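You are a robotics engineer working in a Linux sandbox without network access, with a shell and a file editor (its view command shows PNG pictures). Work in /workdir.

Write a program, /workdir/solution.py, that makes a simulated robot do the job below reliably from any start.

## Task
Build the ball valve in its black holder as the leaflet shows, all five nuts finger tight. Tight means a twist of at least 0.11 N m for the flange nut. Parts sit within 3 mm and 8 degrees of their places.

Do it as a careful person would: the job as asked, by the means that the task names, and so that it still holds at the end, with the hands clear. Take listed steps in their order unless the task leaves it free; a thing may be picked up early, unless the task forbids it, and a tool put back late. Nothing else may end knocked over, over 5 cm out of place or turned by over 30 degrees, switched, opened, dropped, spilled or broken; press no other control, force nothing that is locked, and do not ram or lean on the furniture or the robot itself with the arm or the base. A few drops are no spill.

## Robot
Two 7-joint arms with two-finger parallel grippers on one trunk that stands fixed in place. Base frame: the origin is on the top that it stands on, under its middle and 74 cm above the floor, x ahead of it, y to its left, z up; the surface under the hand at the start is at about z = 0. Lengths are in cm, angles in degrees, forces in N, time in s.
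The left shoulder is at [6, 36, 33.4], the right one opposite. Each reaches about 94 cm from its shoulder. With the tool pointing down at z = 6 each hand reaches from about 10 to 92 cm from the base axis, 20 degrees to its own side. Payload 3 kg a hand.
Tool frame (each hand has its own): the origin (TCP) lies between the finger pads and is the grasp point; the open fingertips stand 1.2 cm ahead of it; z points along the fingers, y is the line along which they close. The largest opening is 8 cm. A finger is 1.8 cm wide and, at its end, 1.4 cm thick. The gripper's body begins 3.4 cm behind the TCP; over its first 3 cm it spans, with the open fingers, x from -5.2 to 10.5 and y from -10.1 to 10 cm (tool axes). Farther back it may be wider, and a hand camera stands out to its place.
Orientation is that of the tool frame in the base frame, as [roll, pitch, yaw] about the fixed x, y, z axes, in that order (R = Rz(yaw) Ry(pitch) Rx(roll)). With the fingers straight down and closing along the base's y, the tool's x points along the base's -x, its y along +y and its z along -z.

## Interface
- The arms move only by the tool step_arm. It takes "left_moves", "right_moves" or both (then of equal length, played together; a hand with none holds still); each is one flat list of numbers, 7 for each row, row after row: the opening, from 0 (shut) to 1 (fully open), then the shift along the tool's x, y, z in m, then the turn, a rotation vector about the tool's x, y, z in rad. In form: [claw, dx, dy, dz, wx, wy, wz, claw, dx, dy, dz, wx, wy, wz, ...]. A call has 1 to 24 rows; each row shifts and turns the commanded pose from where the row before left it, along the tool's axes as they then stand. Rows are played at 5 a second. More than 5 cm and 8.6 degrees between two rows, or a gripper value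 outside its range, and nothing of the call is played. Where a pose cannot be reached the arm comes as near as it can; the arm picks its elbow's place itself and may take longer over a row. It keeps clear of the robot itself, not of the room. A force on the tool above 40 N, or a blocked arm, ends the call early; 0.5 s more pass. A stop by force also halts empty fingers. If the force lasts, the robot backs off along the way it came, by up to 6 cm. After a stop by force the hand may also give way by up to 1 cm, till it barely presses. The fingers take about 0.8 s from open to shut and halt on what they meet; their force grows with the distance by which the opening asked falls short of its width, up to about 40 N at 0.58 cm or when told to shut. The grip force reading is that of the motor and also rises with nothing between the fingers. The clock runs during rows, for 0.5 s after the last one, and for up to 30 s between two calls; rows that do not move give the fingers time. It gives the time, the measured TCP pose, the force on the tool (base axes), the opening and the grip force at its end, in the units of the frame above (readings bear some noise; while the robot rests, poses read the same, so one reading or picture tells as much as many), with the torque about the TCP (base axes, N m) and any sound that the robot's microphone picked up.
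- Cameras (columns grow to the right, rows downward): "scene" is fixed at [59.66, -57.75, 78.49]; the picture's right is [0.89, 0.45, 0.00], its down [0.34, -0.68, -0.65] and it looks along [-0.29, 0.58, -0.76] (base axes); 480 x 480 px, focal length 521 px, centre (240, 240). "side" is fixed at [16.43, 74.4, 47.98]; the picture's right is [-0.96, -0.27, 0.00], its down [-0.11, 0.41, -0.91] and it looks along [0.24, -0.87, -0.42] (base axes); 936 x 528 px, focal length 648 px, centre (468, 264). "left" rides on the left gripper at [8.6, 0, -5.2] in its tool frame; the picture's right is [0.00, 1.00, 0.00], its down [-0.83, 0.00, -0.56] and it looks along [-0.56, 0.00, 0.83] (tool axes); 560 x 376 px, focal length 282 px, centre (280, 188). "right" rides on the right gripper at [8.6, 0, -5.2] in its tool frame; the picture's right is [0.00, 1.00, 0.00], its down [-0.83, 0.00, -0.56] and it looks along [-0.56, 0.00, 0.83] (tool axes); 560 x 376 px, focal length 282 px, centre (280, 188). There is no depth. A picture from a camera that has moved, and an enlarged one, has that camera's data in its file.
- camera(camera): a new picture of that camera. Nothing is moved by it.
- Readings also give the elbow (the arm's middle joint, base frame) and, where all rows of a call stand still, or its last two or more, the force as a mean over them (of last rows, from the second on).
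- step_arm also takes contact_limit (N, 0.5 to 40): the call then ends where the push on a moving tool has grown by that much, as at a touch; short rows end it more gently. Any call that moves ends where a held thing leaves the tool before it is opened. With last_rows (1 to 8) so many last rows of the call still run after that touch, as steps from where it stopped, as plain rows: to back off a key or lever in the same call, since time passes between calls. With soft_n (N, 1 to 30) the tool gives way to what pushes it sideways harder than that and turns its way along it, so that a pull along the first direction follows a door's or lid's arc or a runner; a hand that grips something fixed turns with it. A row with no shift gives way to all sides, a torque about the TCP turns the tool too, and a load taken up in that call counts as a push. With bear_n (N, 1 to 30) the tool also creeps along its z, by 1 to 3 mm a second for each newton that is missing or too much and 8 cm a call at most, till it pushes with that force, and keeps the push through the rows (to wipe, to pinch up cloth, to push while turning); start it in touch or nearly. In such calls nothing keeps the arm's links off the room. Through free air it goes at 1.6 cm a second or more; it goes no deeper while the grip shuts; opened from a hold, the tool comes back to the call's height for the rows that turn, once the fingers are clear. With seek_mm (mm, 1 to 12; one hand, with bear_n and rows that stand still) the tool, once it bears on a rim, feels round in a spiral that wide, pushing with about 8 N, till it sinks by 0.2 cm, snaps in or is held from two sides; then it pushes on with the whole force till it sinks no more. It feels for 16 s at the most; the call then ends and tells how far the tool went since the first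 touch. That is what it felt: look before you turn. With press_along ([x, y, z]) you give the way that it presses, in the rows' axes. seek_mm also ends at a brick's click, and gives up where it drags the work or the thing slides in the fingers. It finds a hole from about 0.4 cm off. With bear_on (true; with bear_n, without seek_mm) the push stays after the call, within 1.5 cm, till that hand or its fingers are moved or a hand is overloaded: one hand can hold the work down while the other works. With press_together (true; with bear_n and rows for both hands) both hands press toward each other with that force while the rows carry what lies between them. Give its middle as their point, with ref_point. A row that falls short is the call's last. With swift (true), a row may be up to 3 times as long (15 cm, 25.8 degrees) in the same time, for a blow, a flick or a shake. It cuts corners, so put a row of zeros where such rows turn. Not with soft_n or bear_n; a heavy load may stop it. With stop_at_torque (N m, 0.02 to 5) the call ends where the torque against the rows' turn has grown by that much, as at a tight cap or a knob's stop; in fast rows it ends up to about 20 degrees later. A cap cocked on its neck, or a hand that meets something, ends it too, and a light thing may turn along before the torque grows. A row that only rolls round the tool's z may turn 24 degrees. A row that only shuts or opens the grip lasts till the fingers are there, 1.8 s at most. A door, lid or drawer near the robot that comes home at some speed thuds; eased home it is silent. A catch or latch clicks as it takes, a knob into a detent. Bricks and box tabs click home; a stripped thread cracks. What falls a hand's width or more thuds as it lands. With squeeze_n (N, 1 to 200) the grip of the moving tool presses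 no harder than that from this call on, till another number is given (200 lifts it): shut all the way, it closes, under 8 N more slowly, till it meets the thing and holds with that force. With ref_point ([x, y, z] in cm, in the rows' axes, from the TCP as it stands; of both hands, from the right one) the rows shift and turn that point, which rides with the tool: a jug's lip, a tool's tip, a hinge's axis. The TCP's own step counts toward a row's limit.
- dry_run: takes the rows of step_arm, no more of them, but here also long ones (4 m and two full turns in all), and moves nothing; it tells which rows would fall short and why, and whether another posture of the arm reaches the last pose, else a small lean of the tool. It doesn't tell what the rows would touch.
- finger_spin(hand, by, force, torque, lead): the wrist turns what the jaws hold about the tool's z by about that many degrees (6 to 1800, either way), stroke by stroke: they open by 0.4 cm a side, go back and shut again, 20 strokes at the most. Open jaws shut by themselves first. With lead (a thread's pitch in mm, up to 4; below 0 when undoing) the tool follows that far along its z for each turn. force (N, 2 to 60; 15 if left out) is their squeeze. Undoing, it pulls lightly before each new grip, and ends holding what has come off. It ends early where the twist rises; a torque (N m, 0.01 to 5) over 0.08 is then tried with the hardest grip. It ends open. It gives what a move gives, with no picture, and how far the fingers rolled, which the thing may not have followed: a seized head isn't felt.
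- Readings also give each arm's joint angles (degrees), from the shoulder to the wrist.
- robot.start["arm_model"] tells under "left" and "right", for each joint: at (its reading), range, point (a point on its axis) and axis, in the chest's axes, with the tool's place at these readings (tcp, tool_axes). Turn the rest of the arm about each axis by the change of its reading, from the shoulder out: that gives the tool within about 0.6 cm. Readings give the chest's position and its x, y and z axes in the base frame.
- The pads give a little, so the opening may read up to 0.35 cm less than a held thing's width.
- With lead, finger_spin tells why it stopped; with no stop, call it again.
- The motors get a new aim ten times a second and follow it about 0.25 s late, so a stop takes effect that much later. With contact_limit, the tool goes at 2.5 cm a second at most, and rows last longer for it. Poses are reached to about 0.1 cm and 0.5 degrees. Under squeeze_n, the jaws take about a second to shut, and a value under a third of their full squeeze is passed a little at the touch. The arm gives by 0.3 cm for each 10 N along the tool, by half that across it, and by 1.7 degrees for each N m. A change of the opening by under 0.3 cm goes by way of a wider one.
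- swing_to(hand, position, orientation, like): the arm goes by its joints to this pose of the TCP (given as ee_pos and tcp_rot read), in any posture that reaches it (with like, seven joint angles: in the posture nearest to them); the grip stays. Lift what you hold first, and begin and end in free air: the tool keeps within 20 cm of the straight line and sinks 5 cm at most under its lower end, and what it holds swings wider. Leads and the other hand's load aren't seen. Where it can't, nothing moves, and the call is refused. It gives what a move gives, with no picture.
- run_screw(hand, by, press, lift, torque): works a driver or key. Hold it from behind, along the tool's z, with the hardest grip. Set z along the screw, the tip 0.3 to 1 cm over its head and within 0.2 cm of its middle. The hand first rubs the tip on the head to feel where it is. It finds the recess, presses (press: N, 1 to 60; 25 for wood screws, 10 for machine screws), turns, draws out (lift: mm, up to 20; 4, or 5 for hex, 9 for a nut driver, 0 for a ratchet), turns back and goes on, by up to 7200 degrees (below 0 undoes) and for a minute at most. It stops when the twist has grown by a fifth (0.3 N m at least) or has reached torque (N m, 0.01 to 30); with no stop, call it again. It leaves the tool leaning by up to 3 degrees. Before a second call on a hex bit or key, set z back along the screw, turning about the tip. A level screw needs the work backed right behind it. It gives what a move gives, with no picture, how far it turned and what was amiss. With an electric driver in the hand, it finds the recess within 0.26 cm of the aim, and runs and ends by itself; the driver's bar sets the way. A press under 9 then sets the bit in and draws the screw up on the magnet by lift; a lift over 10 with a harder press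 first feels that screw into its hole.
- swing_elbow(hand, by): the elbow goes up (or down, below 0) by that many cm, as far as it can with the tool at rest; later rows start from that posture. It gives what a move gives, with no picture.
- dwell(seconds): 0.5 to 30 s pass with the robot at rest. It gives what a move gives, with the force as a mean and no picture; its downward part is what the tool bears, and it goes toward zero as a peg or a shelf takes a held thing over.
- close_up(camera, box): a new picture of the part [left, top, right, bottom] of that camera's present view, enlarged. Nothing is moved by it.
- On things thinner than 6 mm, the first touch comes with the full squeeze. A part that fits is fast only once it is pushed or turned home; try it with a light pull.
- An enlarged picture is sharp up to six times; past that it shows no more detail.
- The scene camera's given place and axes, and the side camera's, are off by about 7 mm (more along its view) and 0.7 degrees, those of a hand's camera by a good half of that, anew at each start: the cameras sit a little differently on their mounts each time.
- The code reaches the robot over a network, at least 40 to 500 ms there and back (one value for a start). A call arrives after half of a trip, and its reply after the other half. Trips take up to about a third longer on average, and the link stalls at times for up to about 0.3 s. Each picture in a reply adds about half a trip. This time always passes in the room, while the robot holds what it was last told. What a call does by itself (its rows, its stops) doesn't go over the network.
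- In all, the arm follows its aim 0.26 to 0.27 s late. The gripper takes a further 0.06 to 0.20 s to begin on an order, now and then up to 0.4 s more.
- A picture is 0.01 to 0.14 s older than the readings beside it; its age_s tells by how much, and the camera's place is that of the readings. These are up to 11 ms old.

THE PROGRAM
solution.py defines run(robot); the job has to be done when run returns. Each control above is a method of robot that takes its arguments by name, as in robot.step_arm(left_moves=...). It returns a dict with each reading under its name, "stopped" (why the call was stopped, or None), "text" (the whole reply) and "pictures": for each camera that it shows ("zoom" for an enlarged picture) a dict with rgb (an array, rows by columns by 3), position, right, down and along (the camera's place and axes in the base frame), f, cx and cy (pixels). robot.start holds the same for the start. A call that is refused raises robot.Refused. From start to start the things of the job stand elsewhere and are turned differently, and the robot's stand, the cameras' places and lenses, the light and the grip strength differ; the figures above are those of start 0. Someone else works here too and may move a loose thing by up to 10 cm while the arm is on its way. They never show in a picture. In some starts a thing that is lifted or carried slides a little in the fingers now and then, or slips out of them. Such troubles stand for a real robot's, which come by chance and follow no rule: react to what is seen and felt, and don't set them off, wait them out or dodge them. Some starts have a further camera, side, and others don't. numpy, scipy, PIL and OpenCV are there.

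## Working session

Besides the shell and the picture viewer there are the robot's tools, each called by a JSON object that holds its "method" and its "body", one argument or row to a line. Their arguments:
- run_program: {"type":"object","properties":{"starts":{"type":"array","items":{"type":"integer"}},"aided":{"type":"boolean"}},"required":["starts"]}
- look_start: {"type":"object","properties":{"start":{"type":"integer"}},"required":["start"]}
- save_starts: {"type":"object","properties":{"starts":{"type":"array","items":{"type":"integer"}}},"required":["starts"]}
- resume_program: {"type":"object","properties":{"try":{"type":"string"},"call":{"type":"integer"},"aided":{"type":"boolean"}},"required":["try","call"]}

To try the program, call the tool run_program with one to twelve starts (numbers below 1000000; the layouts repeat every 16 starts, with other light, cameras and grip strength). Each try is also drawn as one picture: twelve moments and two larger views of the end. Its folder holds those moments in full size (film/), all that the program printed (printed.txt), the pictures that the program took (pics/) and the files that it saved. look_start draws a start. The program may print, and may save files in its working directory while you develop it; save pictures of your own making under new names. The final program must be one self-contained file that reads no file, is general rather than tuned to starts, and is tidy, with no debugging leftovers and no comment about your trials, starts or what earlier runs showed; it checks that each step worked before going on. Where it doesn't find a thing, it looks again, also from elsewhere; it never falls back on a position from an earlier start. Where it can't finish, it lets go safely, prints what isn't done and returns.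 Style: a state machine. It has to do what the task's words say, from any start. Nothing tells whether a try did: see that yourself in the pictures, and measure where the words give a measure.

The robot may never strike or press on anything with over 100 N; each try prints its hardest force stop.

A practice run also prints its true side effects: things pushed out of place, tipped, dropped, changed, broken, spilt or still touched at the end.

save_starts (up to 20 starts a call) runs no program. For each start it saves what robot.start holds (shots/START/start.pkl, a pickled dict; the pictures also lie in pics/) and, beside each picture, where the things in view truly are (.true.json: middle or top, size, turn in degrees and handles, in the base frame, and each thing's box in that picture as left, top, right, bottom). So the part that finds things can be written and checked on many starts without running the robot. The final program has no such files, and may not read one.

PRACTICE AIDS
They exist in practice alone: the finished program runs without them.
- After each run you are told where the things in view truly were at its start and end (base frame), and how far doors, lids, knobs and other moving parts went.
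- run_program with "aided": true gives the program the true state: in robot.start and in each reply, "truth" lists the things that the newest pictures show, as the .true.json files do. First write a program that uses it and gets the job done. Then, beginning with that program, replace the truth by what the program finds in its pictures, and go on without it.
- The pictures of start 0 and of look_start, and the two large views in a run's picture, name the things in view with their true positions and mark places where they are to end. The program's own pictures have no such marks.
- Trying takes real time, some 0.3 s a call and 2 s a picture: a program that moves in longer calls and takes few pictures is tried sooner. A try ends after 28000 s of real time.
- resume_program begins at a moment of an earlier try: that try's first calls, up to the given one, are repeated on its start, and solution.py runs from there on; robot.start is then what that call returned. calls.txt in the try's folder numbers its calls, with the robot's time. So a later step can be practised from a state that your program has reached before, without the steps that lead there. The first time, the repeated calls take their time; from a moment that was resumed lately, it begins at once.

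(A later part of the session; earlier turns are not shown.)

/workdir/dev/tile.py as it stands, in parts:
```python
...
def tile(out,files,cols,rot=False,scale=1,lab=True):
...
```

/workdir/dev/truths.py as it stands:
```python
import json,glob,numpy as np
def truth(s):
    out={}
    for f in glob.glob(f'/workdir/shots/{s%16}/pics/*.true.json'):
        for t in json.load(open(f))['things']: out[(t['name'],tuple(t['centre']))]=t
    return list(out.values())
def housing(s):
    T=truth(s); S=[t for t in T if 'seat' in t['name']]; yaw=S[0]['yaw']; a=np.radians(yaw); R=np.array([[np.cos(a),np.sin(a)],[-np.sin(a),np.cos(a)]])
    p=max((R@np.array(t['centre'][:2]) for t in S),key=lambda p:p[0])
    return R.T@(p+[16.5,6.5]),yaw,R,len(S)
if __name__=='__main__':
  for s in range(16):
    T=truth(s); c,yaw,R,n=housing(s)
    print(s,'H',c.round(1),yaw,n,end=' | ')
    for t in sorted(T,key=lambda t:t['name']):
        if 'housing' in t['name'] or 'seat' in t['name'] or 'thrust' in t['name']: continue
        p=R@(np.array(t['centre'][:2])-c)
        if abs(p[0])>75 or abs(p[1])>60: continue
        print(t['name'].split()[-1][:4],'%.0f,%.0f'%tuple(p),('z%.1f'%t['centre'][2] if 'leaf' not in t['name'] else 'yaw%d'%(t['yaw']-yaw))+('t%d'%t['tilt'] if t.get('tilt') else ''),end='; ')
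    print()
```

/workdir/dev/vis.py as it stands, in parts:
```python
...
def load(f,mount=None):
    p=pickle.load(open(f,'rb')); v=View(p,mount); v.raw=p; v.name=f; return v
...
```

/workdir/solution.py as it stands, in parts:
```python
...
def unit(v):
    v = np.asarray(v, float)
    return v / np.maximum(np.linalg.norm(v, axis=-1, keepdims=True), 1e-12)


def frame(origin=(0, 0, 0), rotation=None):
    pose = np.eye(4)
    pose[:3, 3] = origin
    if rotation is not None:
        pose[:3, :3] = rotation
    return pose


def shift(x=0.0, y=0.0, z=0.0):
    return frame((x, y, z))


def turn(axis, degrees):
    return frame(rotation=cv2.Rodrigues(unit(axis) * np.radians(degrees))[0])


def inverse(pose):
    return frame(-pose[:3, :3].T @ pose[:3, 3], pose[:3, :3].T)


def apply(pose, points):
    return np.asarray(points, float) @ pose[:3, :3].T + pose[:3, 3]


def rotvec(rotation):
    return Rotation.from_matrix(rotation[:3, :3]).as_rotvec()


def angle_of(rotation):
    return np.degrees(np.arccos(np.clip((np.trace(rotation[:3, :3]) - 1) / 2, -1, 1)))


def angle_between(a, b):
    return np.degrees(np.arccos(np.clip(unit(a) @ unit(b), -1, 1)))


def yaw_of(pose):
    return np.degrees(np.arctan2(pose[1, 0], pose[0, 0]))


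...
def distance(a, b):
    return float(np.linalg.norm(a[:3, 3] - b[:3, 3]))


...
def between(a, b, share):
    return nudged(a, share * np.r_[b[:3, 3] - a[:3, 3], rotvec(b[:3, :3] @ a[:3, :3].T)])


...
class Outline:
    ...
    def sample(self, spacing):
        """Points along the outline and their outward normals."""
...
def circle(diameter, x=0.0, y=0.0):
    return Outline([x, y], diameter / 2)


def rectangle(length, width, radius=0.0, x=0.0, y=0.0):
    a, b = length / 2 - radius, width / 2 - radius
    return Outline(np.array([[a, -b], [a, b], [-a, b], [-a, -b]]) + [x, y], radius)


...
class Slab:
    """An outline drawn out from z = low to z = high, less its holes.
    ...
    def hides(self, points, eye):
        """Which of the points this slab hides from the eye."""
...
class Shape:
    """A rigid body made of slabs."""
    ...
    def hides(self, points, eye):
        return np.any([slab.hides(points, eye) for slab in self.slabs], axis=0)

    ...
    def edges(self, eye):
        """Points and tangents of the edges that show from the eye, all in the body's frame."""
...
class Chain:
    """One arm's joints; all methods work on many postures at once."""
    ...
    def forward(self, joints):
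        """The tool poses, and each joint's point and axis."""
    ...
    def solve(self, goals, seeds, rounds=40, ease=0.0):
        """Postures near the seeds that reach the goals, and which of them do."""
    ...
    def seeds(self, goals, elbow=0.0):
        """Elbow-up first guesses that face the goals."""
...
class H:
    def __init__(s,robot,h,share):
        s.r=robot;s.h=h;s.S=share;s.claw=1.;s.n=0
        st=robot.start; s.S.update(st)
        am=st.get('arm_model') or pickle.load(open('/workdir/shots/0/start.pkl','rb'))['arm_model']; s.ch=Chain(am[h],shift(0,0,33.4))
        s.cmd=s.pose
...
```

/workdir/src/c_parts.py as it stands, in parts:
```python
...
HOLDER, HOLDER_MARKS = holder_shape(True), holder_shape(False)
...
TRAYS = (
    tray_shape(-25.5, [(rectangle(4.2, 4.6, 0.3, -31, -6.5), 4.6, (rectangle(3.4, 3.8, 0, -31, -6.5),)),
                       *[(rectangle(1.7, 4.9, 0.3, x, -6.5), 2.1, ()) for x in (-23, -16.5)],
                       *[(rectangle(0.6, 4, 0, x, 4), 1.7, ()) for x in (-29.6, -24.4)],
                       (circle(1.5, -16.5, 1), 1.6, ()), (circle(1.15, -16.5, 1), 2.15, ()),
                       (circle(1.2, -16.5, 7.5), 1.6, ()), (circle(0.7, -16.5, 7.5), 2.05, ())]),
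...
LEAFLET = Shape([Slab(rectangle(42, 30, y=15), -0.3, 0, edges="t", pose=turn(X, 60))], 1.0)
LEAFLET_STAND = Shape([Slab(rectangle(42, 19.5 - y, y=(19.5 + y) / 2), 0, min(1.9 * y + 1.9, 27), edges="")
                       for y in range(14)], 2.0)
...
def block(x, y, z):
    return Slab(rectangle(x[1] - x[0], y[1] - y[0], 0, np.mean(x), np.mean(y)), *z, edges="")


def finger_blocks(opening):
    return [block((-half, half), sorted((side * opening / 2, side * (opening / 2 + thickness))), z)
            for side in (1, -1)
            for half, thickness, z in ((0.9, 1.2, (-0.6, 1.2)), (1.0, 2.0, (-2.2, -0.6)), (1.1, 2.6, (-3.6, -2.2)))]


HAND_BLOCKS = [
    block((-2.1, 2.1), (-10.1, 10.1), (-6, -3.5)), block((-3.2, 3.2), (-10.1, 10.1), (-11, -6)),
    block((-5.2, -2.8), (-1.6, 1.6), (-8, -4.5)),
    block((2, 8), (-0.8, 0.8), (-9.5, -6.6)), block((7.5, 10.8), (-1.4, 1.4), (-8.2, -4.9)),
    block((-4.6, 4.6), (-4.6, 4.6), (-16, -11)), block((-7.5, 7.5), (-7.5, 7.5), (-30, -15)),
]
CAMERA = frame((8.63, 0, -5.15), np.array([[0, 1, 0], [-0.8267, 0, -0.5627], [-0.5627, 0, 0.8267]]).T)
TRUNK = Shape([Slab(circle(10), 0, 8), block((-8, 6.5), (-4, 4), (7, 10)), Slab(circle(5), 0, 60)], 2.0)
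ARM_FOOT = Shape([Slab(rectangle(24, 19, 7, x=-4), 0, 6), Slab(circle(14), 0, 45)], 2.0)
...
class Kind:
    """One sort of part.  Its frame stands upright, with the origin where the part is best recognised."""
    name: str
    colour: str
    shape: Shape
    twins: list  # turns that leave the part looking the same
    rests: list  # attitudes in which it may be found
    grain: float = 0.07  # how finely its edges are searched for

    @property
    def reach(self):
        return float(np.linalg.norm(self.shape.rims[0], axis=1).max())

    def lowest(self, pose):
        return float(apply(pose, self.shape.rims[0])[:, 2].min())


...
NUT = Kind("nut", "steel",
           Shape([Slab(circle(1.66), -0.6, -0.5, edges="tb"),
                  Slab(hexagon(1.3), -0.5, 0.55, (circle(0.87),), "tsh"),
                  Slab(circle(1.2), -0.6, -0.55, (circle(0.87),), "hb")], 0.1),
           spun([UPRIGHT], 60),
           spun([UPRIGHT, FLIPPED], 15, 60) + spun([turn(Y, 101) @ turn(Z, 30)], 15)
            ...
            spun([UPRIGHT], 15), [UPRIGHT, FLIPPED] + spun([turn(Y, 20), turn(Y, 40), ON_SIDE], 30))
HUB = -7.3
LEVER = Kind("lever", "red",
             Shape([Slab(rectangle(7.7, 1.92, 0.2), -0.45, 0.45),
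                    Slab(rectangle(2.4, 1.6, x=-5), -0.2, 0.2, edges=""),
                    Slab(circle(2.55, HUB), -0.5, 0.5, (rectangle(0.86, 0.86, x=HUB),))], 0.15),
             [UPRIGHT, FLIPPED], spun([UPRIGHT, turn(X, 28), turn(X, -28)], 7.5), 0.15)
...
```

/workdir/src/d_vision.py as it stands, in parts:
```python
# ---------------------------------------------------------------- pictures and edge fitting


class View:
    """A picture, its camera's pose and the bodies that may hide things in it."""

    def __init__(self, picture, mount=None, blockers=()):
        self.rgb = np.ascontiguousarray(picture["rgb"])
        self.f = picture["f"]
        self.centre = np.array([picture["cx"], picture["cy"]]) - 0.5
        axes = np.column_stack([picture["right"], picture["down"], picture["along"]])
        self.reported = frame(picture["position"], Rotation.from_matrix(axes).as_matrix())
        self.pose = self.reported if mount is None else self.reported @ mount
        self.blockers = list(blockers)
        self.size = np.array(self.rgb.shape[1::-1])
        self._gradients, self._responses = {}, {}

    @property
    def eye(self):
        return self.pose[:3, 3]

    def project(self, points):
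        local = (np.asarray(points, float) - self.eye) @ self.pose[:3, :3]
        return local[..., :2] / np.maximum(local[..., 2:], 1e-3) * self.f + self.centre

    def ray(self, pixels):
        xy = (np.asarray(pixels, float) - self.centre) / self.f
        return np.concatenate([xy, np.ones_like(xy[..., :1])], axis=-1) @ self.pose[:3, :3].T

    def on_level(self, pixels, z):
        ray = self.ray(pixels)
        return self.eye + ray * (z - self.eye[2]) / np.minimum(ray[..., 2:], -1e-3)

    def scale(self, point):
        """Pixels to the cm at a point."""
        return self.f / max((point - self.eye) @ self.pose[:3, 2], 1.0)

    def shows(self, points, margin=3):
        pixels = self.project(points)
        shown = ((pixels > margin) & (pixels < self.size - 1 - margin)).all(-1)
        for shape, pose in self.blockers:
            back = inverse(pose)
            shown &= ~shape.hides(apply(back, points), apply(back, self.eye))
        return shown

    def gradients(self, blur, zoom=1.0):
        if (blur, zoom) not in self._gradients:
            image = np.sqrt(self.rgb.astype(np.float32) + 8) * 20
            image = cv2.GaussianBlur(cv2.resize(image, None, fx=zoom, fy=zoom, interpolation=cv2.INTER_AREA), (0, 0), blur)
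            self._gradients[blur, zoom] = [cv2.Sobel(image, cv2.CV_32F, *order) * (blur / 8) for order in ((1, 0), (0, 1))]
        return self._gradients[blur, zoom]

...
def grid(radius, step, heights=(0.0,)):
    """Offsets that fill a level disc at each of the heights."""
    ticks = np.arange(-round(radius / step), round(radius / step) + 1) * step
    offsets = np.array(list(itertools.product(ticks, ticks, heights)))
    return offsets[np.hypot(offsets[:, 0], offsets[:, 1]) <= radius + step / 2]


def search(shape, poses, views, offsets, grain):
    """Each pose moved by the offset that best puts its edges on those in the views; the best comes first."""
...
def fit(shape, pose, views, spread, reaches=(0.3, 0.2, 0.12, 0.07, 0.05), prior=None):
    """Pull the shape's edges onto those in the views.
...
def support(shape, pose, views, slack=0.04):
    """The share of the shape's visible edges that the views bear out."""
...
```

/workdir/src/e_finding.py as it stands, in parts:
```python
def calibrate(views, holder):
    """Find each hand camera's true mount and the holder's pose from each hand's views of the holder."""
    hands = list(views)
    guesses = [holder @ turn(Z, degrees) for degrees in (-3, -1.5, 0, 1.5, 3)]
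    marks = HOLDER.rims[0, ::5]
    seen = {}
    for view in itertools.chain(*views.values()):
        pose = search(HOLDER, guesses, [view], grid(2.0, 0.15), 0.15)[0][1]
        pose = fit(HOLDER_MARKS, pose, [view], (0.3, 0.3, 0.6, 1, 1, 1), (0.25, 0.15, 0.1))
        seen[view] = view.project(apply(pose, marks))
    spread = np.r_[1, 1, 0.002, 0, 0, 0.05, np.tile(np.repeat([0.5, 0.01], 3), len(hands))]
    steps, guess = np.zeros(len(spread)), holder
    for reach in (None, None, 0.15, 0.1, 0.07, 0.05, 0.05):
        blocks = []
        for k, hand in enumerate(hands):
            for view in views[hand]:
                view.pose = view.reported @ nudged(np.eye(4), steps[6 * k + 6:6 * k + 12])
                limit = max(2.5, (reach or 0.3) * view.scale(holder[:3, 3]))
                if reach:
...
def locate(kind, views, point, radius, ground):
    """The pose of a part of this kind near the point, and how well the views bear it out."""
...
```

View /workdir/v/b.png

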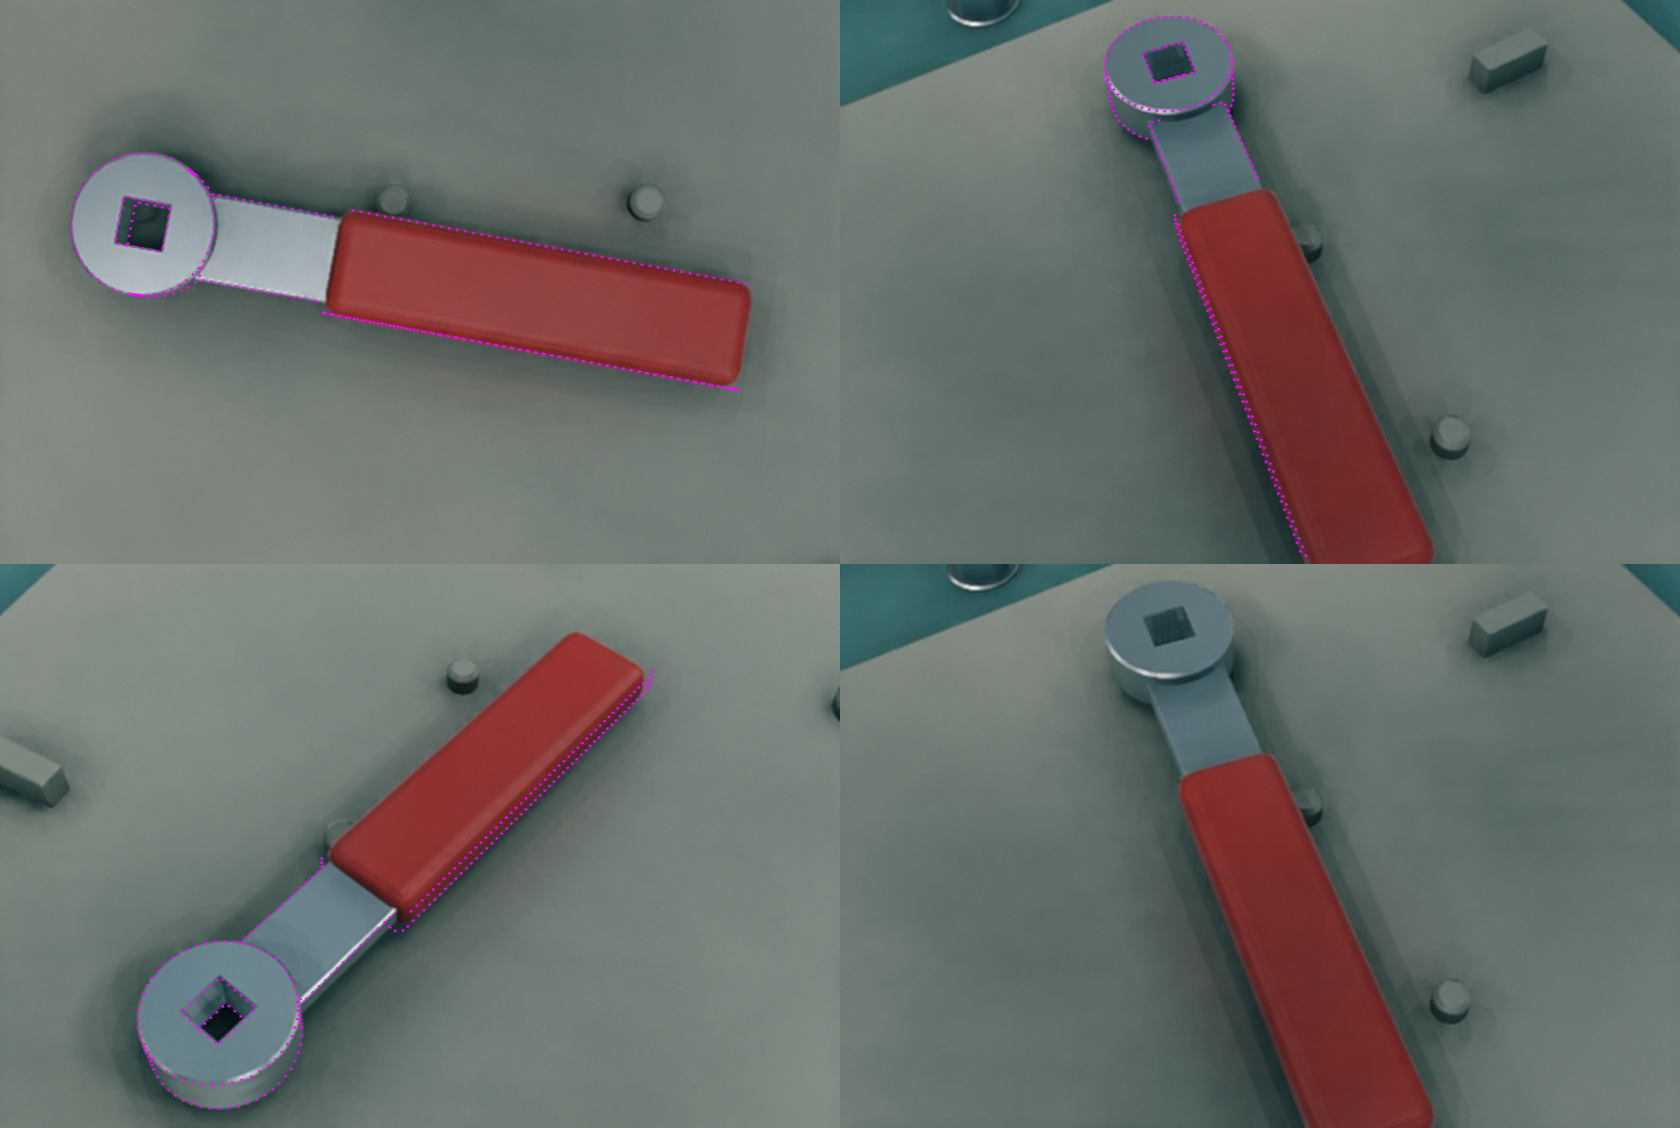

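```bash
cd /workdir
python3 - <<'E'
s=open('src/c_parts.py').read()
s=s.replace('''Shape([Slab(rectangle(7.7, 1.92, 0.2), -0.45, 0.45),
                    Slab(rectangle(2.4, 1.6, x=-5), -0.2, 0.2, edges=""),
                    Slab(circle(2.55, HUB), -0.5, 0.5, (rectangle(0.86, 0.86, x=HUB),))], 0.15),''',
'''Shape([Slab(rectangle(7.72, 1.93, 0.25), -0.26, 0.26, edges="tb"),
                    Slab(rectangle(3.2, 1.58, x=-5), -0.18, 0.18, edges="t"),
                    Slab(circle(2.56, HUB), -0.49, 0.49, (rectangle(0.86, 0.86, x=HUB),))], 0.15),''')
s=s.replace("HUB = -7.3\n","HUB = -7.32\n")
s=s.replace('''                  Slab(circle(1.2), -0.6, -0.55, (circle(0.87),), "hb")], 0.1),''','''                  ], 0.1),''').replace('''Slab(circle(1.66), -0.6, -0.5, edges="tb"),''','''Slab(circle(1.66), -0.6, -0.5, (circle(0.87),), "tbh"),''').replace('''"tsh"),
                  ], 0.1),''','''"tsh")], 0.1),''')
open('src/c_parts.py','w').write(s)

s=open('src/d_vision.py').read()
old=s[s.index("class View:"):s.index("    @property\n    def eye")]
new='''class View:
    """A picture and its camera's pose.

    Pixels that bulky things cover are masked out; blockers are bodies close to what is looked at.
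    """

    def __init__(self, picture, mount=None):
        self.rgb = np.ascontiguousarray(picture["rgb"])
        self.f = picture["f"]
        self.centre = np.array([picture["cx"], picture["cy"]]) - 0.5
        axes = np.column_stack([picture["right"], picture["down"], picture["along"]])
        self.reported = frame(picture["position"], Rotation.from_matrix(axes).as_matrix())
        self.pose = self.reported if mount is None else self.reported @ mount
        self.size = np.array(self.rgb.shape[1::-1])
        self.masked = np.zeros(self.rgb.shape[:2], np.uint8)
        self.blockers = []
        self._gradients, self._responses = {}, {}

'''
s=s.replace(old,new)
old=s[s.index("    def shows("):s.index("    def gradients(")]
new='''    def silhouette(self, slabs, pose):
        covered = np.zeros_like(self.masked)
        for slab in slabs:
            points = apply(pose, slab.hull())
            if ((points - self.eye) @ self.pose[:3, 2]).max() > 1:
                ground = points[np.argmax((points - self.eye) @ self.pose[:3, 2])]
                ahead = (points - self.eye) @ self.pose[:3, 2]
                share = np.clip((ahead.max() - 1) / np.maximum(ahead.max() - ahead, 1e-6), 0, 1)
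                pixels = self.project(ground + share[:, None] * (points - ground))
                cv2.fillConvexPoly(covered, cv2.convexHull(np.round(pixels).astype(np.int32)), 1)
        return covered

    def mask(self, slabs, pose):
        self.masked |= self.silhouette(slabs, pose)

    def shows(self, points, margin=3):
        pixels = self.project(points)
        shown = ((pixels > margin) & (pixels < self.size - 1 - margin)).all(-1)
        shown[shown] = self.masked[tuple(pixels[shown].astype(int).T[::-1])] == 0
        for shape, pose in self.blockers:
            back = inverse(pose)
            shown[shown] = ~shape.hides(apply(back, points[shown]), apply(back, self.eye))
        return shown

    def colours(self):
        """Which pixels are plainly green, red or of brass."""
        red, green, blue = np.moveaxis(cv2.blur(self.rgb.astype(np.float32), (3, 3)) + 6, -1, 0)
        is_red = (red > 1.7 * green) & (green < 1.35 * blue)
        return {"green": (green > 1.17 * blue) & (green > 1.35 * red),
                "red": is_red,
                "brass": (red > 1.4 * blue) & (red > 0.85 * green) & ~is_red}

'''
s=s.replace(old,new)
s=s.replace('''            if ((points - self.eye) @ self.pose[:3, 2]).max() > 1:
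                ground = points[np.argmax((points - self.eye) @ self.pose[:3, 2])]
                ahead = (points - self.eye) @ self.pose[:3, 2]
                share = np.clip((ahead.max() - 1) / np.maximum(ahead.max() - ahead, 1e-6), 0, 1)
                pixels = self.project(ground + share[:, None] * (points - ground))
''','''            ahead = (points - self.eye) @ self.pose[:3, 2]
            if ahead.max() > 1:
                farthest = points[np.argmax(ahead)]
                share = np.clip((ahead.max() - 1) / np.maximum(ahead.max() - ahead, 1e-6), 0, 1)
                pixels = self.project(farthest + share[:, None] * (points - farthest))
''')
open('src/d_vision.py','w').write(s)
E
cat >> src/e_finding.py <<'E'
def blobs(view, colour, least_area, height):
    """The middles of the patches of this colour that are at least so many square cm."""
    mask = view.colours()[colour].astype(np.uint8) & (1 - view.masked)
    _, _, stats, middles = cv2.connectedComponentsWithStats(cv2.morphologyEx(mask, cv2.MORPH_CLOSE, np.ones((5, 5))))
    points = view.on_level(middles[1:], height)
    return [point for point, area in zip(points, stats[1:, cv2.CC_STAT_AREA]) if area > least_area * view.scale(point) ** 2]


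def find_holder(view):
    """The holder's pose, with its y axis away from the robot, or None."""
    brightness = view.rgb.max(-1).astype(np.float32)

    def surroundings(point):
        pixels = view.project(point * [1, 1, 0] + np.c_[circle(11).sample(0.5)[0], np.ones(68)])
        return np.percentile(cv2.remap(brightness, pixels[None].astype(np.float32), None, cv2.INTER_LINEAR,
                                       borderMode=cv2.BORDER_REPLICATE), 30)

    found = [search(HOLDER, [shift(*point[:2]) @ turn(Z, yaw) for yaw in range(0, 180, 6)], [view], grid(4, 0.3), 0.25)[0]
             for point in sorted(blobs(view, "brass", 8, 4.5), key=surroundings)[:3]]
    if not found:
        return None
    pose = fit(HOLDER, max(found, key=lambda entry: entry[0])[1], [view], (0.5, 0.5, 0, 0, 0, 4), (0.6, 0.4, 0.3))
    if support(HOLDER, pose, [view], 0.25) < 0.6:
        return None
    return pose if pose[:2, 1] @ pose[:2, 3] > 0 else pose @ turn(Z, 180)


def find_leaflet(views, holder):
    """The leaflet's pose behind the holder, or None."""
    guesses = [holder @ shift(y=20) @ turn(Z, yaw) for yaw in np.arange(-16, 17, 2)]
    pose = search(LEAFLET, guesses, views, grid(17, 0.5), 0.5)[0][1]
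    pose = fit(LEAFLET, pose, views, (1, 1, 0, 0, 0, 2), (0.8, 0.5, 0.4))
    return pose if support(LEAFLET, pose, views, 0.4) > 0.5 else None


E
cat > src/g_terrain.py <<'E'
# ---------------------------------------------------------------- keeping clear


def block_points(slab, spacing):
    """Points on a block's front face and along its edges."""
    low, high = slab.hull().min(0), slab.hull().max(0)
    points = np.array(list(itertools.product(*(np.linspace(a, b, int(np.ceil((b - a) / spacing)) + 1)
                                               for a, b in zip(low, high)))))
    faces = (np.isclose(points, low) | np.isclose(points, high)).sum(1)
    return points[(faces >= 2) | np.isclose(points[:, 2], high[2])]


FINGER_POINTS = np.vstack([block_points(slab, spacing) for slab, spacing in zip(finger_blocks(0.002), (0.3, 0.5, 0.6) * 2)])
BODY_POINTS = np.vstack([block_points(slab, spacing)
                         for slab, spacing in zip(HAND_BLOCKS, (0.6, 1.0, 0.8, 0.8, 0.8, 2.0, 2.5))])


def finger_points(opening):
    return FINGER_POINTS + np.outer(np.sign(FINGER_POINTS[:, 1]) * opening / 2, Y)


class Terrain:
    """Height maps of everything on the table, each grown sideways by one of the margins."""

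    MARGINS = (0.1, 0.3, 0.8)
    CORNER, CELLS, CELL = np.array([-30.0, -105.0]), (1350, 2100), 0.1

    def __init__(self, bodies):
        self.maps = np.zeros((len(self.MARGINS), *self.CELLS), np.float32)
        hulls = [apply(pose, slab.hull()) for shape, pose in bodies for slab in shape.solids]
        for hull in sorted(hulls, key=lambda points: points[:, 2].max()):
            cells = (hull[:, :2] - self.CORNER)[:, ::-1] / self.CELL - 0.5
            polygon = cv2.convexHull(np.round(cells * 16).astype(np.int32))
            for heights, margin in zip(self.maps, self.MARGINS):
                cv2.fillConvexPoly(heights, polygon, hull[:, 2].max(), shift=4)
                cv2.polylines(heights, [polygon], True, hull[:, 2].max(), round(2 * margin / self.CELL) - 1, shift=4)

    def height(self, points, level=0):
        cells = ((np.asarray(points)[..., :2] - self.CORNER) / self.CELL).astype(np.int32)
        return self.maps[level, np.clip(cells[..., 0], 0, self.CELLS[0] - 1), np.clip(cells[..., 1], 0, self.CELLS[1] - 1)]

    def gaps(self, poses, points):
        """For each pose and margin, how far the lowest of the points stays above what is under it."""
        placed = points @ poses[:, :3, :3].transpose(0, 2, 1) + poses[:, None, :3, 3]
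        return np.stack([(placed[..., 2] - self.height(placed, level)).min(1) for level in range(len(self.MARGINS))], axis=1)

    def hand_gaps(self, poses, *openings):
        fingers = np.vstack([finger_points(opening) for opening in openings])
        return np.minimum(self.gaps(poses, fingers), self.gaps(poses, BODY_POINTS) - 0.15)

    def in_sight(self, point, eye):
        ray = point + np.outer(np.arange(3.0, np.linalg.norm(eye - point), 0.5), unit(eye - point))
        return bool((ray[:, 2] > self.height(ray, 2)).all())


E
cat > src/h_arm.py <<'E'
# ---------------------------------------------------------------- the arms

CRUISE = 33.0  # the height from which a hand may swing freely over the leaflet
WIDE_OPEN = 8.0
DOWN = turn(Y, 180)


def pointing(yaw, pitch=0.0):
    """Fingers down, the camera looking toward yaw; a positive pitch steepens its view."""
    return turn(Z, yaw) @ turn(Y, pitch) @ DOWN


def at_height(pose, z):
    return shift(z=z - pose[2, 3]) @ pose


class Arm:
    """One arm with its gripper and camera.  Both arms share the readings."""

    def __init__(self, robot, name, readings):
        self.robot, self.name, self.readings = robot, name, readings
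        chest = frame(readings["chest position"], np.transpose(readings["chest axes"]))
        self.chain = Chain(readings["arm_model"][name], chest)
        self.base = self.chain.points[0] * [1, 1, 0]
        self.mount = np.eye(4)
        self.camera_offset = np.zeros(3)
        self.aim = self.pose
        self.claw = WIDE_OPEN
        self.parked = None

    @property
    def pose(self):
        rotation = Rotation.from_euler("xyz", self.readings[f"{self.name}_tcp_rot"], degrees=True)
        return frame(self.readings[f"{self.name}_ee_pos"], rotation.as_matrix())

    @property
    def joints(self):
        return np.radians(self.readings[f"{self.name}_joint angles"])

    @property
    def opening(self):
        return self.readings[f"{self.name}_opening"]

    @property
    def torque(self):
        """About the vertical."""
        return self.readings[f"{self.name}_wrist_torque"][2]

    def bearing(self, point):
        return np.degrees(np.arctan2(*(point - self.base)[1::-1]))

    def postures(self, poses):
        """A roomy elbow-up posture for each pose, and its degrees to the nearest joint limit (-1: out of reach)."""
        elbows = np.repeat([0.0, 40.0, -40.0], len(poses))
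        goals = np.tile(poses, (3, 1, 1))
        joints, reached = self.chain.solve(goals, self.chain.seeds(goals, elbows), 30, 0.1)
        margins = np.where(reached, self.chain.margin(joints), -1).reshape(3, -1)
        best = np.argmax(np.minimum(margins, 8) - [[0], [0.5], [0.5]], axis=0)
        each = np.arange(len(poses))
        return joints.reshape(3, -1, 7)[best, each], margins[best, each]

    def rows(self, poses, step, turn_step=8.0):
        rows, last = [], self.aim
        for pose in poses:
            count = int(np.ceil(max(distance(last, pose) / step, angle_of(inverse(last) @ pose) / turn_step, 1e-3)))
            path = [between(last, pose, k / count) for k in range(count + 1)]
            for a, b in zip(path, path[1:]):
                change = inverse(a) @ b
                rows.append([self.claw / WIDE_OPEN, *(change[:3, 3] / 100), *rotvec(change)])
            last = pose
        return rows

    def play(self, rows, **options):
        """Play rows and return why they were stopped, if they were."""
        stopped = None
        for first in range(0, len(rows), 24):
            batch = np.array(rows[first:first + 24], float)
            reply = self.robot.step_arm(**{f"{self.name}_moves": batch.ravel().tolist()}, **options)
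            self.readings.update(reply)
            self.parked, stopped = None, reply["stopped"]
            for row in batch:
                self.aim = self.aim @ frame(100 * row[1:4], Rotation.from_rotvec(row[4:]).as_matrix())
            if stopped or distance(self.aim, self.pose) > 0.3 or angle_of(inverse(self.aim) @ self.pose) > 2:
                self.aim = self.pose
                return stopped or "out of reach"
        return stopped

    def move(self, *poses, step=4.0, turn_step=8.0, **options):
        return self.play(self.rows(poses, step, turn_step), **options)

    def can_move(self, *poses):
        rows = np.array(self.rows(poses, 1e3, 1e3))
        return "fall short" not in self.robot.dry_run(**{f"{self.name}_moves": rows.ravel().tolist()})["text"]

    def set_opening(self, opening, **options):
        self.claw = min(opening, WIDE_OPEN)
        return self.play([[self.claw / WIDE_OPEN, 0, 0, 0, 0, 0, 0]], **options)

    def rise(self, height=CRUISE):
        if self.aim[2, 3] < height - 1 and self.move(at_height(self.aim, height)):
            self.move(at_height(self.aim, height))

    def swing(self, pose, joints, height=CRUISE):
        """Rise, then go by the joints to a pose at about that height; say whether it got there."""
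        self.rise(height)
        angles = Rotation.from_matrix(pose[:3, :3]).as_euler("xyz", degrees=True)
        try:
            reply = self.robot.swing_to(hand=self.name, position=pose[:3, 3].tolist(), orientation=angles.tolist(),
                                        like=np.degrees(joints).tolist())
        except self.robot.Refused:
            return False
        self.readings.update(reply)
        arrived = not reply["stopped"] and distance(pose, self.pose) < 0.3
        self.aim, self.parked = pose if arrived else self.pose, None
        return arrived

    def park(self, away_from):
        """Stand upright and folded, turned away from a point."""
        side = np.sign(self.base[1])
        wanted = side * np.clip(side * self.bearing(2 * self.base - away_from) % 360, 90, 150)
        near = np.linalg.norm((away_from - self.base)[:2]) < 35
        if self.parked is not None and (not near or abs(wanted - self.parked) < 15):
            return
        for heading in (wanted if near else side * 90, side * 110, side * 70):
            joints = np.radians([heading * self.chain.axes[0, 2], 0, 0, 55, 0, 125, 0])
            if self.swing(self.chain.forward(joints[None])[0][0], joints):
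                self.parked = heading
                return

    def picture(self, point=None, size=None):
        """A view from the hand's camera, enlarged round the point so that it is size cm high."""
        if point is None:
            reply = self.robot.camera(camera=self.name)
        else:
            lens = self.readings["lenses"][self.name]
            local = apply(inverse(self.pose @ CAMERA @ self.mount), point)
            whole = np.array(lens["rgb"].shape[1::-1])
            box = whole * np.clip(size * lens["f"] / local[2] / whole[1], 1 / 6, 1)
            corner = np.clip(local[:2] / local[2] * lens["f"] + whole / 2 - box / 2, 0, whole - box)
            reply = self.robot.close_up(camera=self.name, box=np.r_[corner, corner + box].round().astype(int).tolist())
        picture, = reply["pictures"].values()
        view = View({**picture, "position": picture["position"] - self.camera_offset}, self.mount)
        view.mask(finger_blocks(self.opening), view.reported @ inverse(CAMERA))
        return view


E
cat > src/i_bench.py <<'E'
# ---------------------------------------------------------------- what is known of the bench


class Trouble(Exception):
    """Something did not go as it should."""


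class Bench:
    """Where things stand, and the looking that finds it out."""

    WALL = Shape([block((-150, 150), (47, 60), (0, 200))], 50.0)

    def __init__(self, robot):
        readings = {**robot.start, "lenses": robot.start["pictures"]}
        self.arms = [Arm(robot, name, readings) for name in ("left", "right")]
        self.active = None
        self.holder = self.leaflet = None
        self.trays = []
        self.built = []
        self.spots = []

    def bulky(self):
        bodies = [(TRUNK, np.eye(4))] + [(ARM_FOOT, frame(arm.base)) for arm in self.arms]
        return bodies + ([] if self.leaflet is None else [(LEAFLET_STAND, self.leaflet)])

    def fixed(self):
        return [] if self.holder is None else [(HOLDER, self.holder), *zip(TRAYS, self.trays)]

    def terrain(self, without=None):
        walls = [] if self.holder is None else [(self.WALL, self.holder)]
        loose = [spot.body for spot in self.spots if spot is not without]
        return Terrain(self.bulky() + self.fixed() + walls + self.built + loose)

    def use(self, arm, point):
        """Get the other arm out of the way of work at this point."""
        other, = (each for each in self.arms if each is not arm)
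        other.park(point)
        self.active = arm

    def arms_for(self, point):
        """Both arms, the better placed one first."""
        return sorted(self.arms, key=lambda arm: abs(np.linalg.norm(point - arm.base) - 47) - 14 * (arm is self.active))

    def look(self, arm, point, size, unlike=(), pitches=(0, 16, 32), height=CRUISE):
        """A view of the point from a high place, from another side than the earlier views, or None."""
        poses = np.array([aimed(pointing(arm.bearing(point) + yaw, pitch), point, height)
                          for yaw in range(-180, 180, 30) for pitch in pitches])
        eyes = (poses @ CAMERA)[:, :3, 3]
        joints, margins = arm.postures(poses)
        terrain = Terrain(self.bulky() + self.fixed() + self.built + ([] if self.holder is None else [(self.WALL, self.holder)]))
        usable = (margins > 3) & (terrain.hand_gaps(poses, WIDE_OPEN)[:, 2] > 2)
        costs = np.abs(joints - arm.joints).max(1) + 3 * np.array([not terrain.in_sight(point, eye) for eye in eyes])
        costs += 0.03 * (pitches[-1] - np.tile(pitches, 12)) * (size > 20)
        for view in unlike:
            costs += 0.12 * np.maximum(42 - np.array([angle_between(eye - point, view.eye - point) for eye in eyes]), 0)
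        for k in [k for k in np.argsort(costs) if usable[k]][:4]:
            self.use(arm, point)
            if arm.swing(poses[k], joints[k]):
                return self.masked(arm.picture(point, size) if size < 70 else arm.picture())
        return None

    def masked(self, view):
        for shape, pose in self.bulky():
            view.mask(shape.solids, pose)
        return view

    def find_fixtures(self):
        """Find the holder, the trays and the leaflet, and calibrate both hand cameras on the holder."""
        for point in np.array([[34, 0, 0], [34, 25, 0], [34, -25, 0], [50, 0, 0], [25, 0, 0]], float):
            arm = self.arms_for(point)[0]
            view = self.look(arm, point, 70, pitches=(32,), height=43)
            self.holder = find_holder(view) if view else None
            if self.holder is not None:
                break
        else:
            raise Trouble("the holder is not to be seen")
        views = []
        for x in (0, -15, 15, 0):
            views += filter(None, [self.look(arm, apply(self.holder, [x, 17, 3]), 70, views, (16, 32), 43)])
            self.leaflet = find_leaflet(views, self.holder) if views else None
            if self.leaflet is not None:
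                break
        else:
            raise Trouble("the leaflet is not to be seen")
        self.trays = [self.holder] * len(TRAYS)
        self.calibrate()

    def calibrate(self):
        middle = apply(self.holder, [0, 0, 4])
        terrain = self.terrain()
        views, offsets = {}, []
        for arm in sorted(self.arms, key=lambda arm: arm is not self.active):
            self.use(arm, middle)
            views[arm] = []
            for yaw, pitch, height, aside in ((0, 30, CRUISE, 17), (0, 30, CRUISE, -17), (-80, 5, CRUISE, 0),
                                              (80, 5, CRUISE, 0), (70, 15, 15, 0), (0, 5, 15, 0), (-70, 15, 15, 0)):
                choices = np.array([aimed(pointing(arm.bearing(middle) + yaw + extra, pitch), middle, height) @ shift(y=aside)
                                    for extra in (0, -20, 20, -40, 40)])
                high = np.array([at_height(pose, CRUISE) for pose in choices])
                joints, margins = arm.postures(np.concatenate([high, choices]))
                usable = (margins.reshape(2, -1).min(0) > 3) & (terrain.hand_gaps(choices, WIDE_OPEN)[:, 2] > 2)
                for k in np.flatnonzero(usable)[:2]:
                    if arm.swing(high[k], joints[k]) and (height == CRUISE or not arm.move(choices[k])):
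                        views[arm].append(arm.picture(middle, 17))
                        offsets.append(views[arm][-1].reported[:3, 3] - (arm.pose @ CAMERA)[:3, 3])
                        break
        offset = np.median(offsets, axis=0)
        for view in itertools.chain(*views.values()):
            view.reported = shift(*-offset) @ view.reported
        mounts, self.holder = calibrate(views, self.holder)
        for arm in self.arms:
            arm.mount, arm.camera_offset = mounts[arm], arm.camera_offset + offset
            if len(views[arm]) < 4 or support(HOLDER_MARKS, self.holder, views[arm], 0.06) < 0.5:
                raise Trouble(f"the {arm.name} camera could not be calibrated")
        self.trays = [self.holder] * len(TRAYS)

    def sweep(self, points):
        """Views from above that between them show these points of the table."""
        points = points[Terrain(self.bulky() + [(HOLDER, self.holder)]).height(points, 2) < 1]
        views, tries = [], np.zeros(len(points))
        while len(points):
            nearer = np.argmin([np.linalg.norm(points - arm.base, axis=1) for arm in self.arms], axis=0)
            own = (nearer == self.arms.index(self.active)) ^ (tries == 1)
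            arm = self.active if own.any() else next(arm for arm in self.arms if arm is not self.active)
            self.active = arm
            pool = points[own] if own.any() else points
            near = np.linalg.norm(pool[:, None] - pool, axis=2) < 15
            group = pool[near[np.argmax(near.sum(1))]]
            middle = group[np.argmin(np.linalg.norm(group - group.mean(0), axis=1))]
            view = self.look(arm, middle, 29, height=CRUISE + 4)
            tries[np.linalg.norm(points - middle, axis=1) < 8] += 1
            left = tries < 3
            if view:
                view.mask(HOLDER.solids, self.holder)
                views.append(view)
                left &= ~view.shows(points, 20)
            points, tries = points[left], tries[left]
        return views


def aimed(attitude, point, height):
    """The tool pose of this attitude and height whose camera looks at the point."""
    camera = attitude @ CAMERA
    away = (height + camera[2, 3] - point[2]) / camera[2, 2]
    return frame(point + away * camera[:3, 2] - camera[:3, 3]) @ attitude


E
python3 - <<'E'
s=open('/workdir/src/e_finding.py').read()
s=s.replace("    for view in itertools.chain(*views.values()):\n        pose = search","    for view in itertools.chain(*views.values()):\n        view.pose = view.reported\n        pose = search")
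s=s.replace("spread = np.r_[1, 1, 0.002, 0, 0, 0.05,","spread = np.r_[1, 1, 0.1, 0, 0, 0.05,")
open('/workdir/src/e_finding.py','w').write(s)
E
cat > dev/hooks.py <<'E'
# ---- development hooks
import pickle, time, traceback
np.set_printoptions(precision=2,suppress=True,linewidth=200)
LOG=open('log.txt','w')
DEV=dict(calls=0,time=0.,truth={},n=0,t0=time.time())
def log(*a): print('[%d %.0fs]'%(DEV['calls'],DEV['time']),*a,file=LOG,flush=True)
class Spy:
    def __init__(s,robot): s._r=robot; s.start=robot.start; s.Refused=robot.Refused
    def __getattr__(s,name):
        f=getattr(s._r,name)
        def call(**kw):
            DEV['calls']+=1
            try: r=f(**kw)
            except s.Refused as e:
                log('REFUSED',name,kw.get('hand'),np.round(kw.get('position',0),1),str(e)[:200]); raise
            DEV['time']=r.get('time',DEV['time']); DEV['last']=r
            for t in r.get('truth') or []: DEV['truth'][(t['name'],tuple(t['centre']))]=t
            if r.get('truth'): DEV['now']=r['truth']
            if name not in('camera','close_up'):
                ex=[l for l in r['text'].split('\n') if l and not l.startswith(('time','left_','right_','chest','stops so')) and 'allow a turn' not in l and 'every row is in reach' not in l]
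                if ex: log('   !',name,['touch' if 'changed by as much' in e else e[:260] for e in ex])
            return r
        return call
_picture=Arm.picture
def picture(self,point=None,size=None):
    v=_picture(self,point,size); DEV['n']+=1; v.id=DEV['n']; v.hand=self.name
    pickle.dump(dict(rgb=v.rgb,f=v.f,centre=v.centre,reported=v.reported,pose=v.pose,tool=self.pose,opening=self.opening,hand=self.name,truth=DEV['last'].get('truth'),point=point,size=size,call=DEV['calls'],tag=DEV.get('tag')),open('v%03d.pkl'%v.id,'wb'))
    return v
Arm.picture=picture
E
cat > dev/e3.py <<'E'
def run(robot):
    b=Bench(Spy(robot))
    try:
        b.find_fixtures()
        log('holder',b.holder[:3,3].round(3).tolist(),round(yaw_of(b.holder),2),'leaflet',apply(inverse(b.holder),b.leaflet[:3,3]),yaw_of(b.leaflet)-yaw_of(b.holder),'offset',b.arms[0].camera_offset,'pics',DEV['n'],'cpu',time.process_time())
        xs,ys=np.meshgrid(np.arange(-45,56,2.5),np.arange(-30,29,2.5))
        V=b.sweep(apply(b.holder,np.c_[xs.ravel(),ys.ravel(),xs.ravel()*0]))
        log('swept',len(V),'cpu',time.process_time())
        pickle.dump(dict(holder=b.holder,leaflet=b.leaflet,ids=[v.id for v in V],masks=[v.masked for v in V],mounts={a.name:a.mount for a in b.arms},offset=b.arms[0].camera_offset,truth=list(DEV['truth'].values())),open('bench.pkl','wb'))
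    except Exception: log(traceback.format_exc())
E
echo 'cd /workdir; cat src/*.py dev/hooks.py $1 > solution.py' > dev/mk.sh; sh dev/mk.sh dev/e3.py
cat >> dev/vis.py <<'E'
def lv(run,i):
    p=pickle.load(open(f'/workdir/runs/{run}/v{i:03d}.pkl','rb')); R=p['reported']
    v=View(dict(rgb=p['rgb'],f=p['f'],cx=p['centre'][0]+.5,cy=p['centre'][1]+.5,position=R[:3,3],right=R[:3,0],down=R[:3,1],along=R[:3,2])); v.pose=p['pose']; v.raw=p; v.id=i
    v.mask(finger_blocks(p['opening']),v.reported@inverse(CAMERA)); return v
E
cat > /tmp/t.py <<'E'
exec(open('/workdir/dev/vis.py').read())
from truths import housing
for s in (1,2,6,11):
  for h in ('left','right'):
    v=load(f'runs/012_start{s}/wide_{h}.pkl'); v.mask(finger_blocks(0),v.reported@inverse(CAMERA)); t0=time.time(); H=find_holder(v); t1=time.time()
    if H is None: print(s,h,None); continue
    L=find_leaflet([v],H); print(s,h,H[:3,3],yaw_of(H),support(HOLDER,H,[v],.25),None if L is None else (L[:3,3],yaw_of(L),support(LEAFLET,L,[v],.4)),t1-t0,time.time()-t1)
st=pickle.load(open('shots/0/start.pkl','rb'))
class R: start=st
b=Bench(R); a=b.arms[0]
for q in ([-90,0,0,55,0,125,0],):
    T,P,A=a.chain.forward(np.radians([q])); print(T[0],P[0]); print(np.degrees(a.chain.low),np.degrees(a.chain.high),a.chain.axes[0])
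t0=time.time(); T=b.terrain(); print(time.time()-t0,len(FINGER_POINTS),len(BODY_POINTS))
E
python3 /tmp/t.py
```

```text
1 left [36.272 11.085  0.   ] -90.27912853630761 0.8799593765199443 (array([50.583, 20.493,  0.   ]), np.float64(-89.17211297361159), 0.721104189425829) 0.45349860191345215 0.03157925605773926
1 right [35.987  9.996  0.   ] -89.74130310948881 0.8377843679760563 (array([53.985, 20.73 ,  0.   ]), np.float64(-99.93809340435456), 0.606984545102308) 0.46195125579833984 0.02729940414428711
2 left [32.022 -8.78   0.   ] -45.35158446855074 0.860096500648554 (array([46.891,  1.655,  0.   ]), np.float64(-46.940426160449505), 0.8959043845857256) 0.4607424736022949 0.04313850402832031
2 right [30.927 -9.385  0.   ] -44.845457984607926 0.7062771036899378 (array([45.869,  1.469,  0.   ]), np.float64(-46.82121280480287), 0.9019495444429969) 0.45825648307800293 0.029958724975585938
6 left [31.201  6.419  0.   ] -89.81915960244383 0.861254478159538 (array([49.242,  0.614,  0.   ]), np.float64(-91.7895248186598), 0.9019576827850289) 0.4489166736602783 0.03215503692626953
6 right [31.143  5.822  0.   ] -90.65178950937168 0.7425050483364475 (array([49.453, -0.055,  0.   ]), np.float64(-92.21251288847385), 0.9122626938412933) 0.4505281448364258 0.02913212776184082
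11 left [36.057  5.613  0.   ] -90.50768833148182 0.909168027888211 (array([51.2  , -3.723,  0.   ]), np.float64(-93.37566632973802), 0.8627400361037084) 0.44683003425598145 0.026957035064697266
11 right [36.387  6.291  0.   ] -89.86621758940593 0.8648115116049262 (array([51.88 , -2.135,  0.   ]), np.float64(-94.18692438981624), 0.820285558244978) 0.4561600685119629 0.02883601188659668
[[-0.    -1.    -0.     6.007]
 [-1.     0.     0.    79.765]
 [-0.     0.    -1.    73.092]
 [ 0.     0.     0.     1.   ]] [[ 6.01  36.    33.4  ]
 [ 6.01  36.    33.4  ]
 [ 6.014 35.999 64.999]
 [ 6.01  44.248 65.   ]
 [ 6.006 70.968 93.791]
 [ 6.006 70.968 93.791]
 [ 6.008 79.764 83.092]]
[-164.  -99. -164.    6. -164.  -33. -209.] [164.  99. 164. 174. 164. 179. 119.] [ 0.  0. -1.]
0.015979290008544922 368 1000
```

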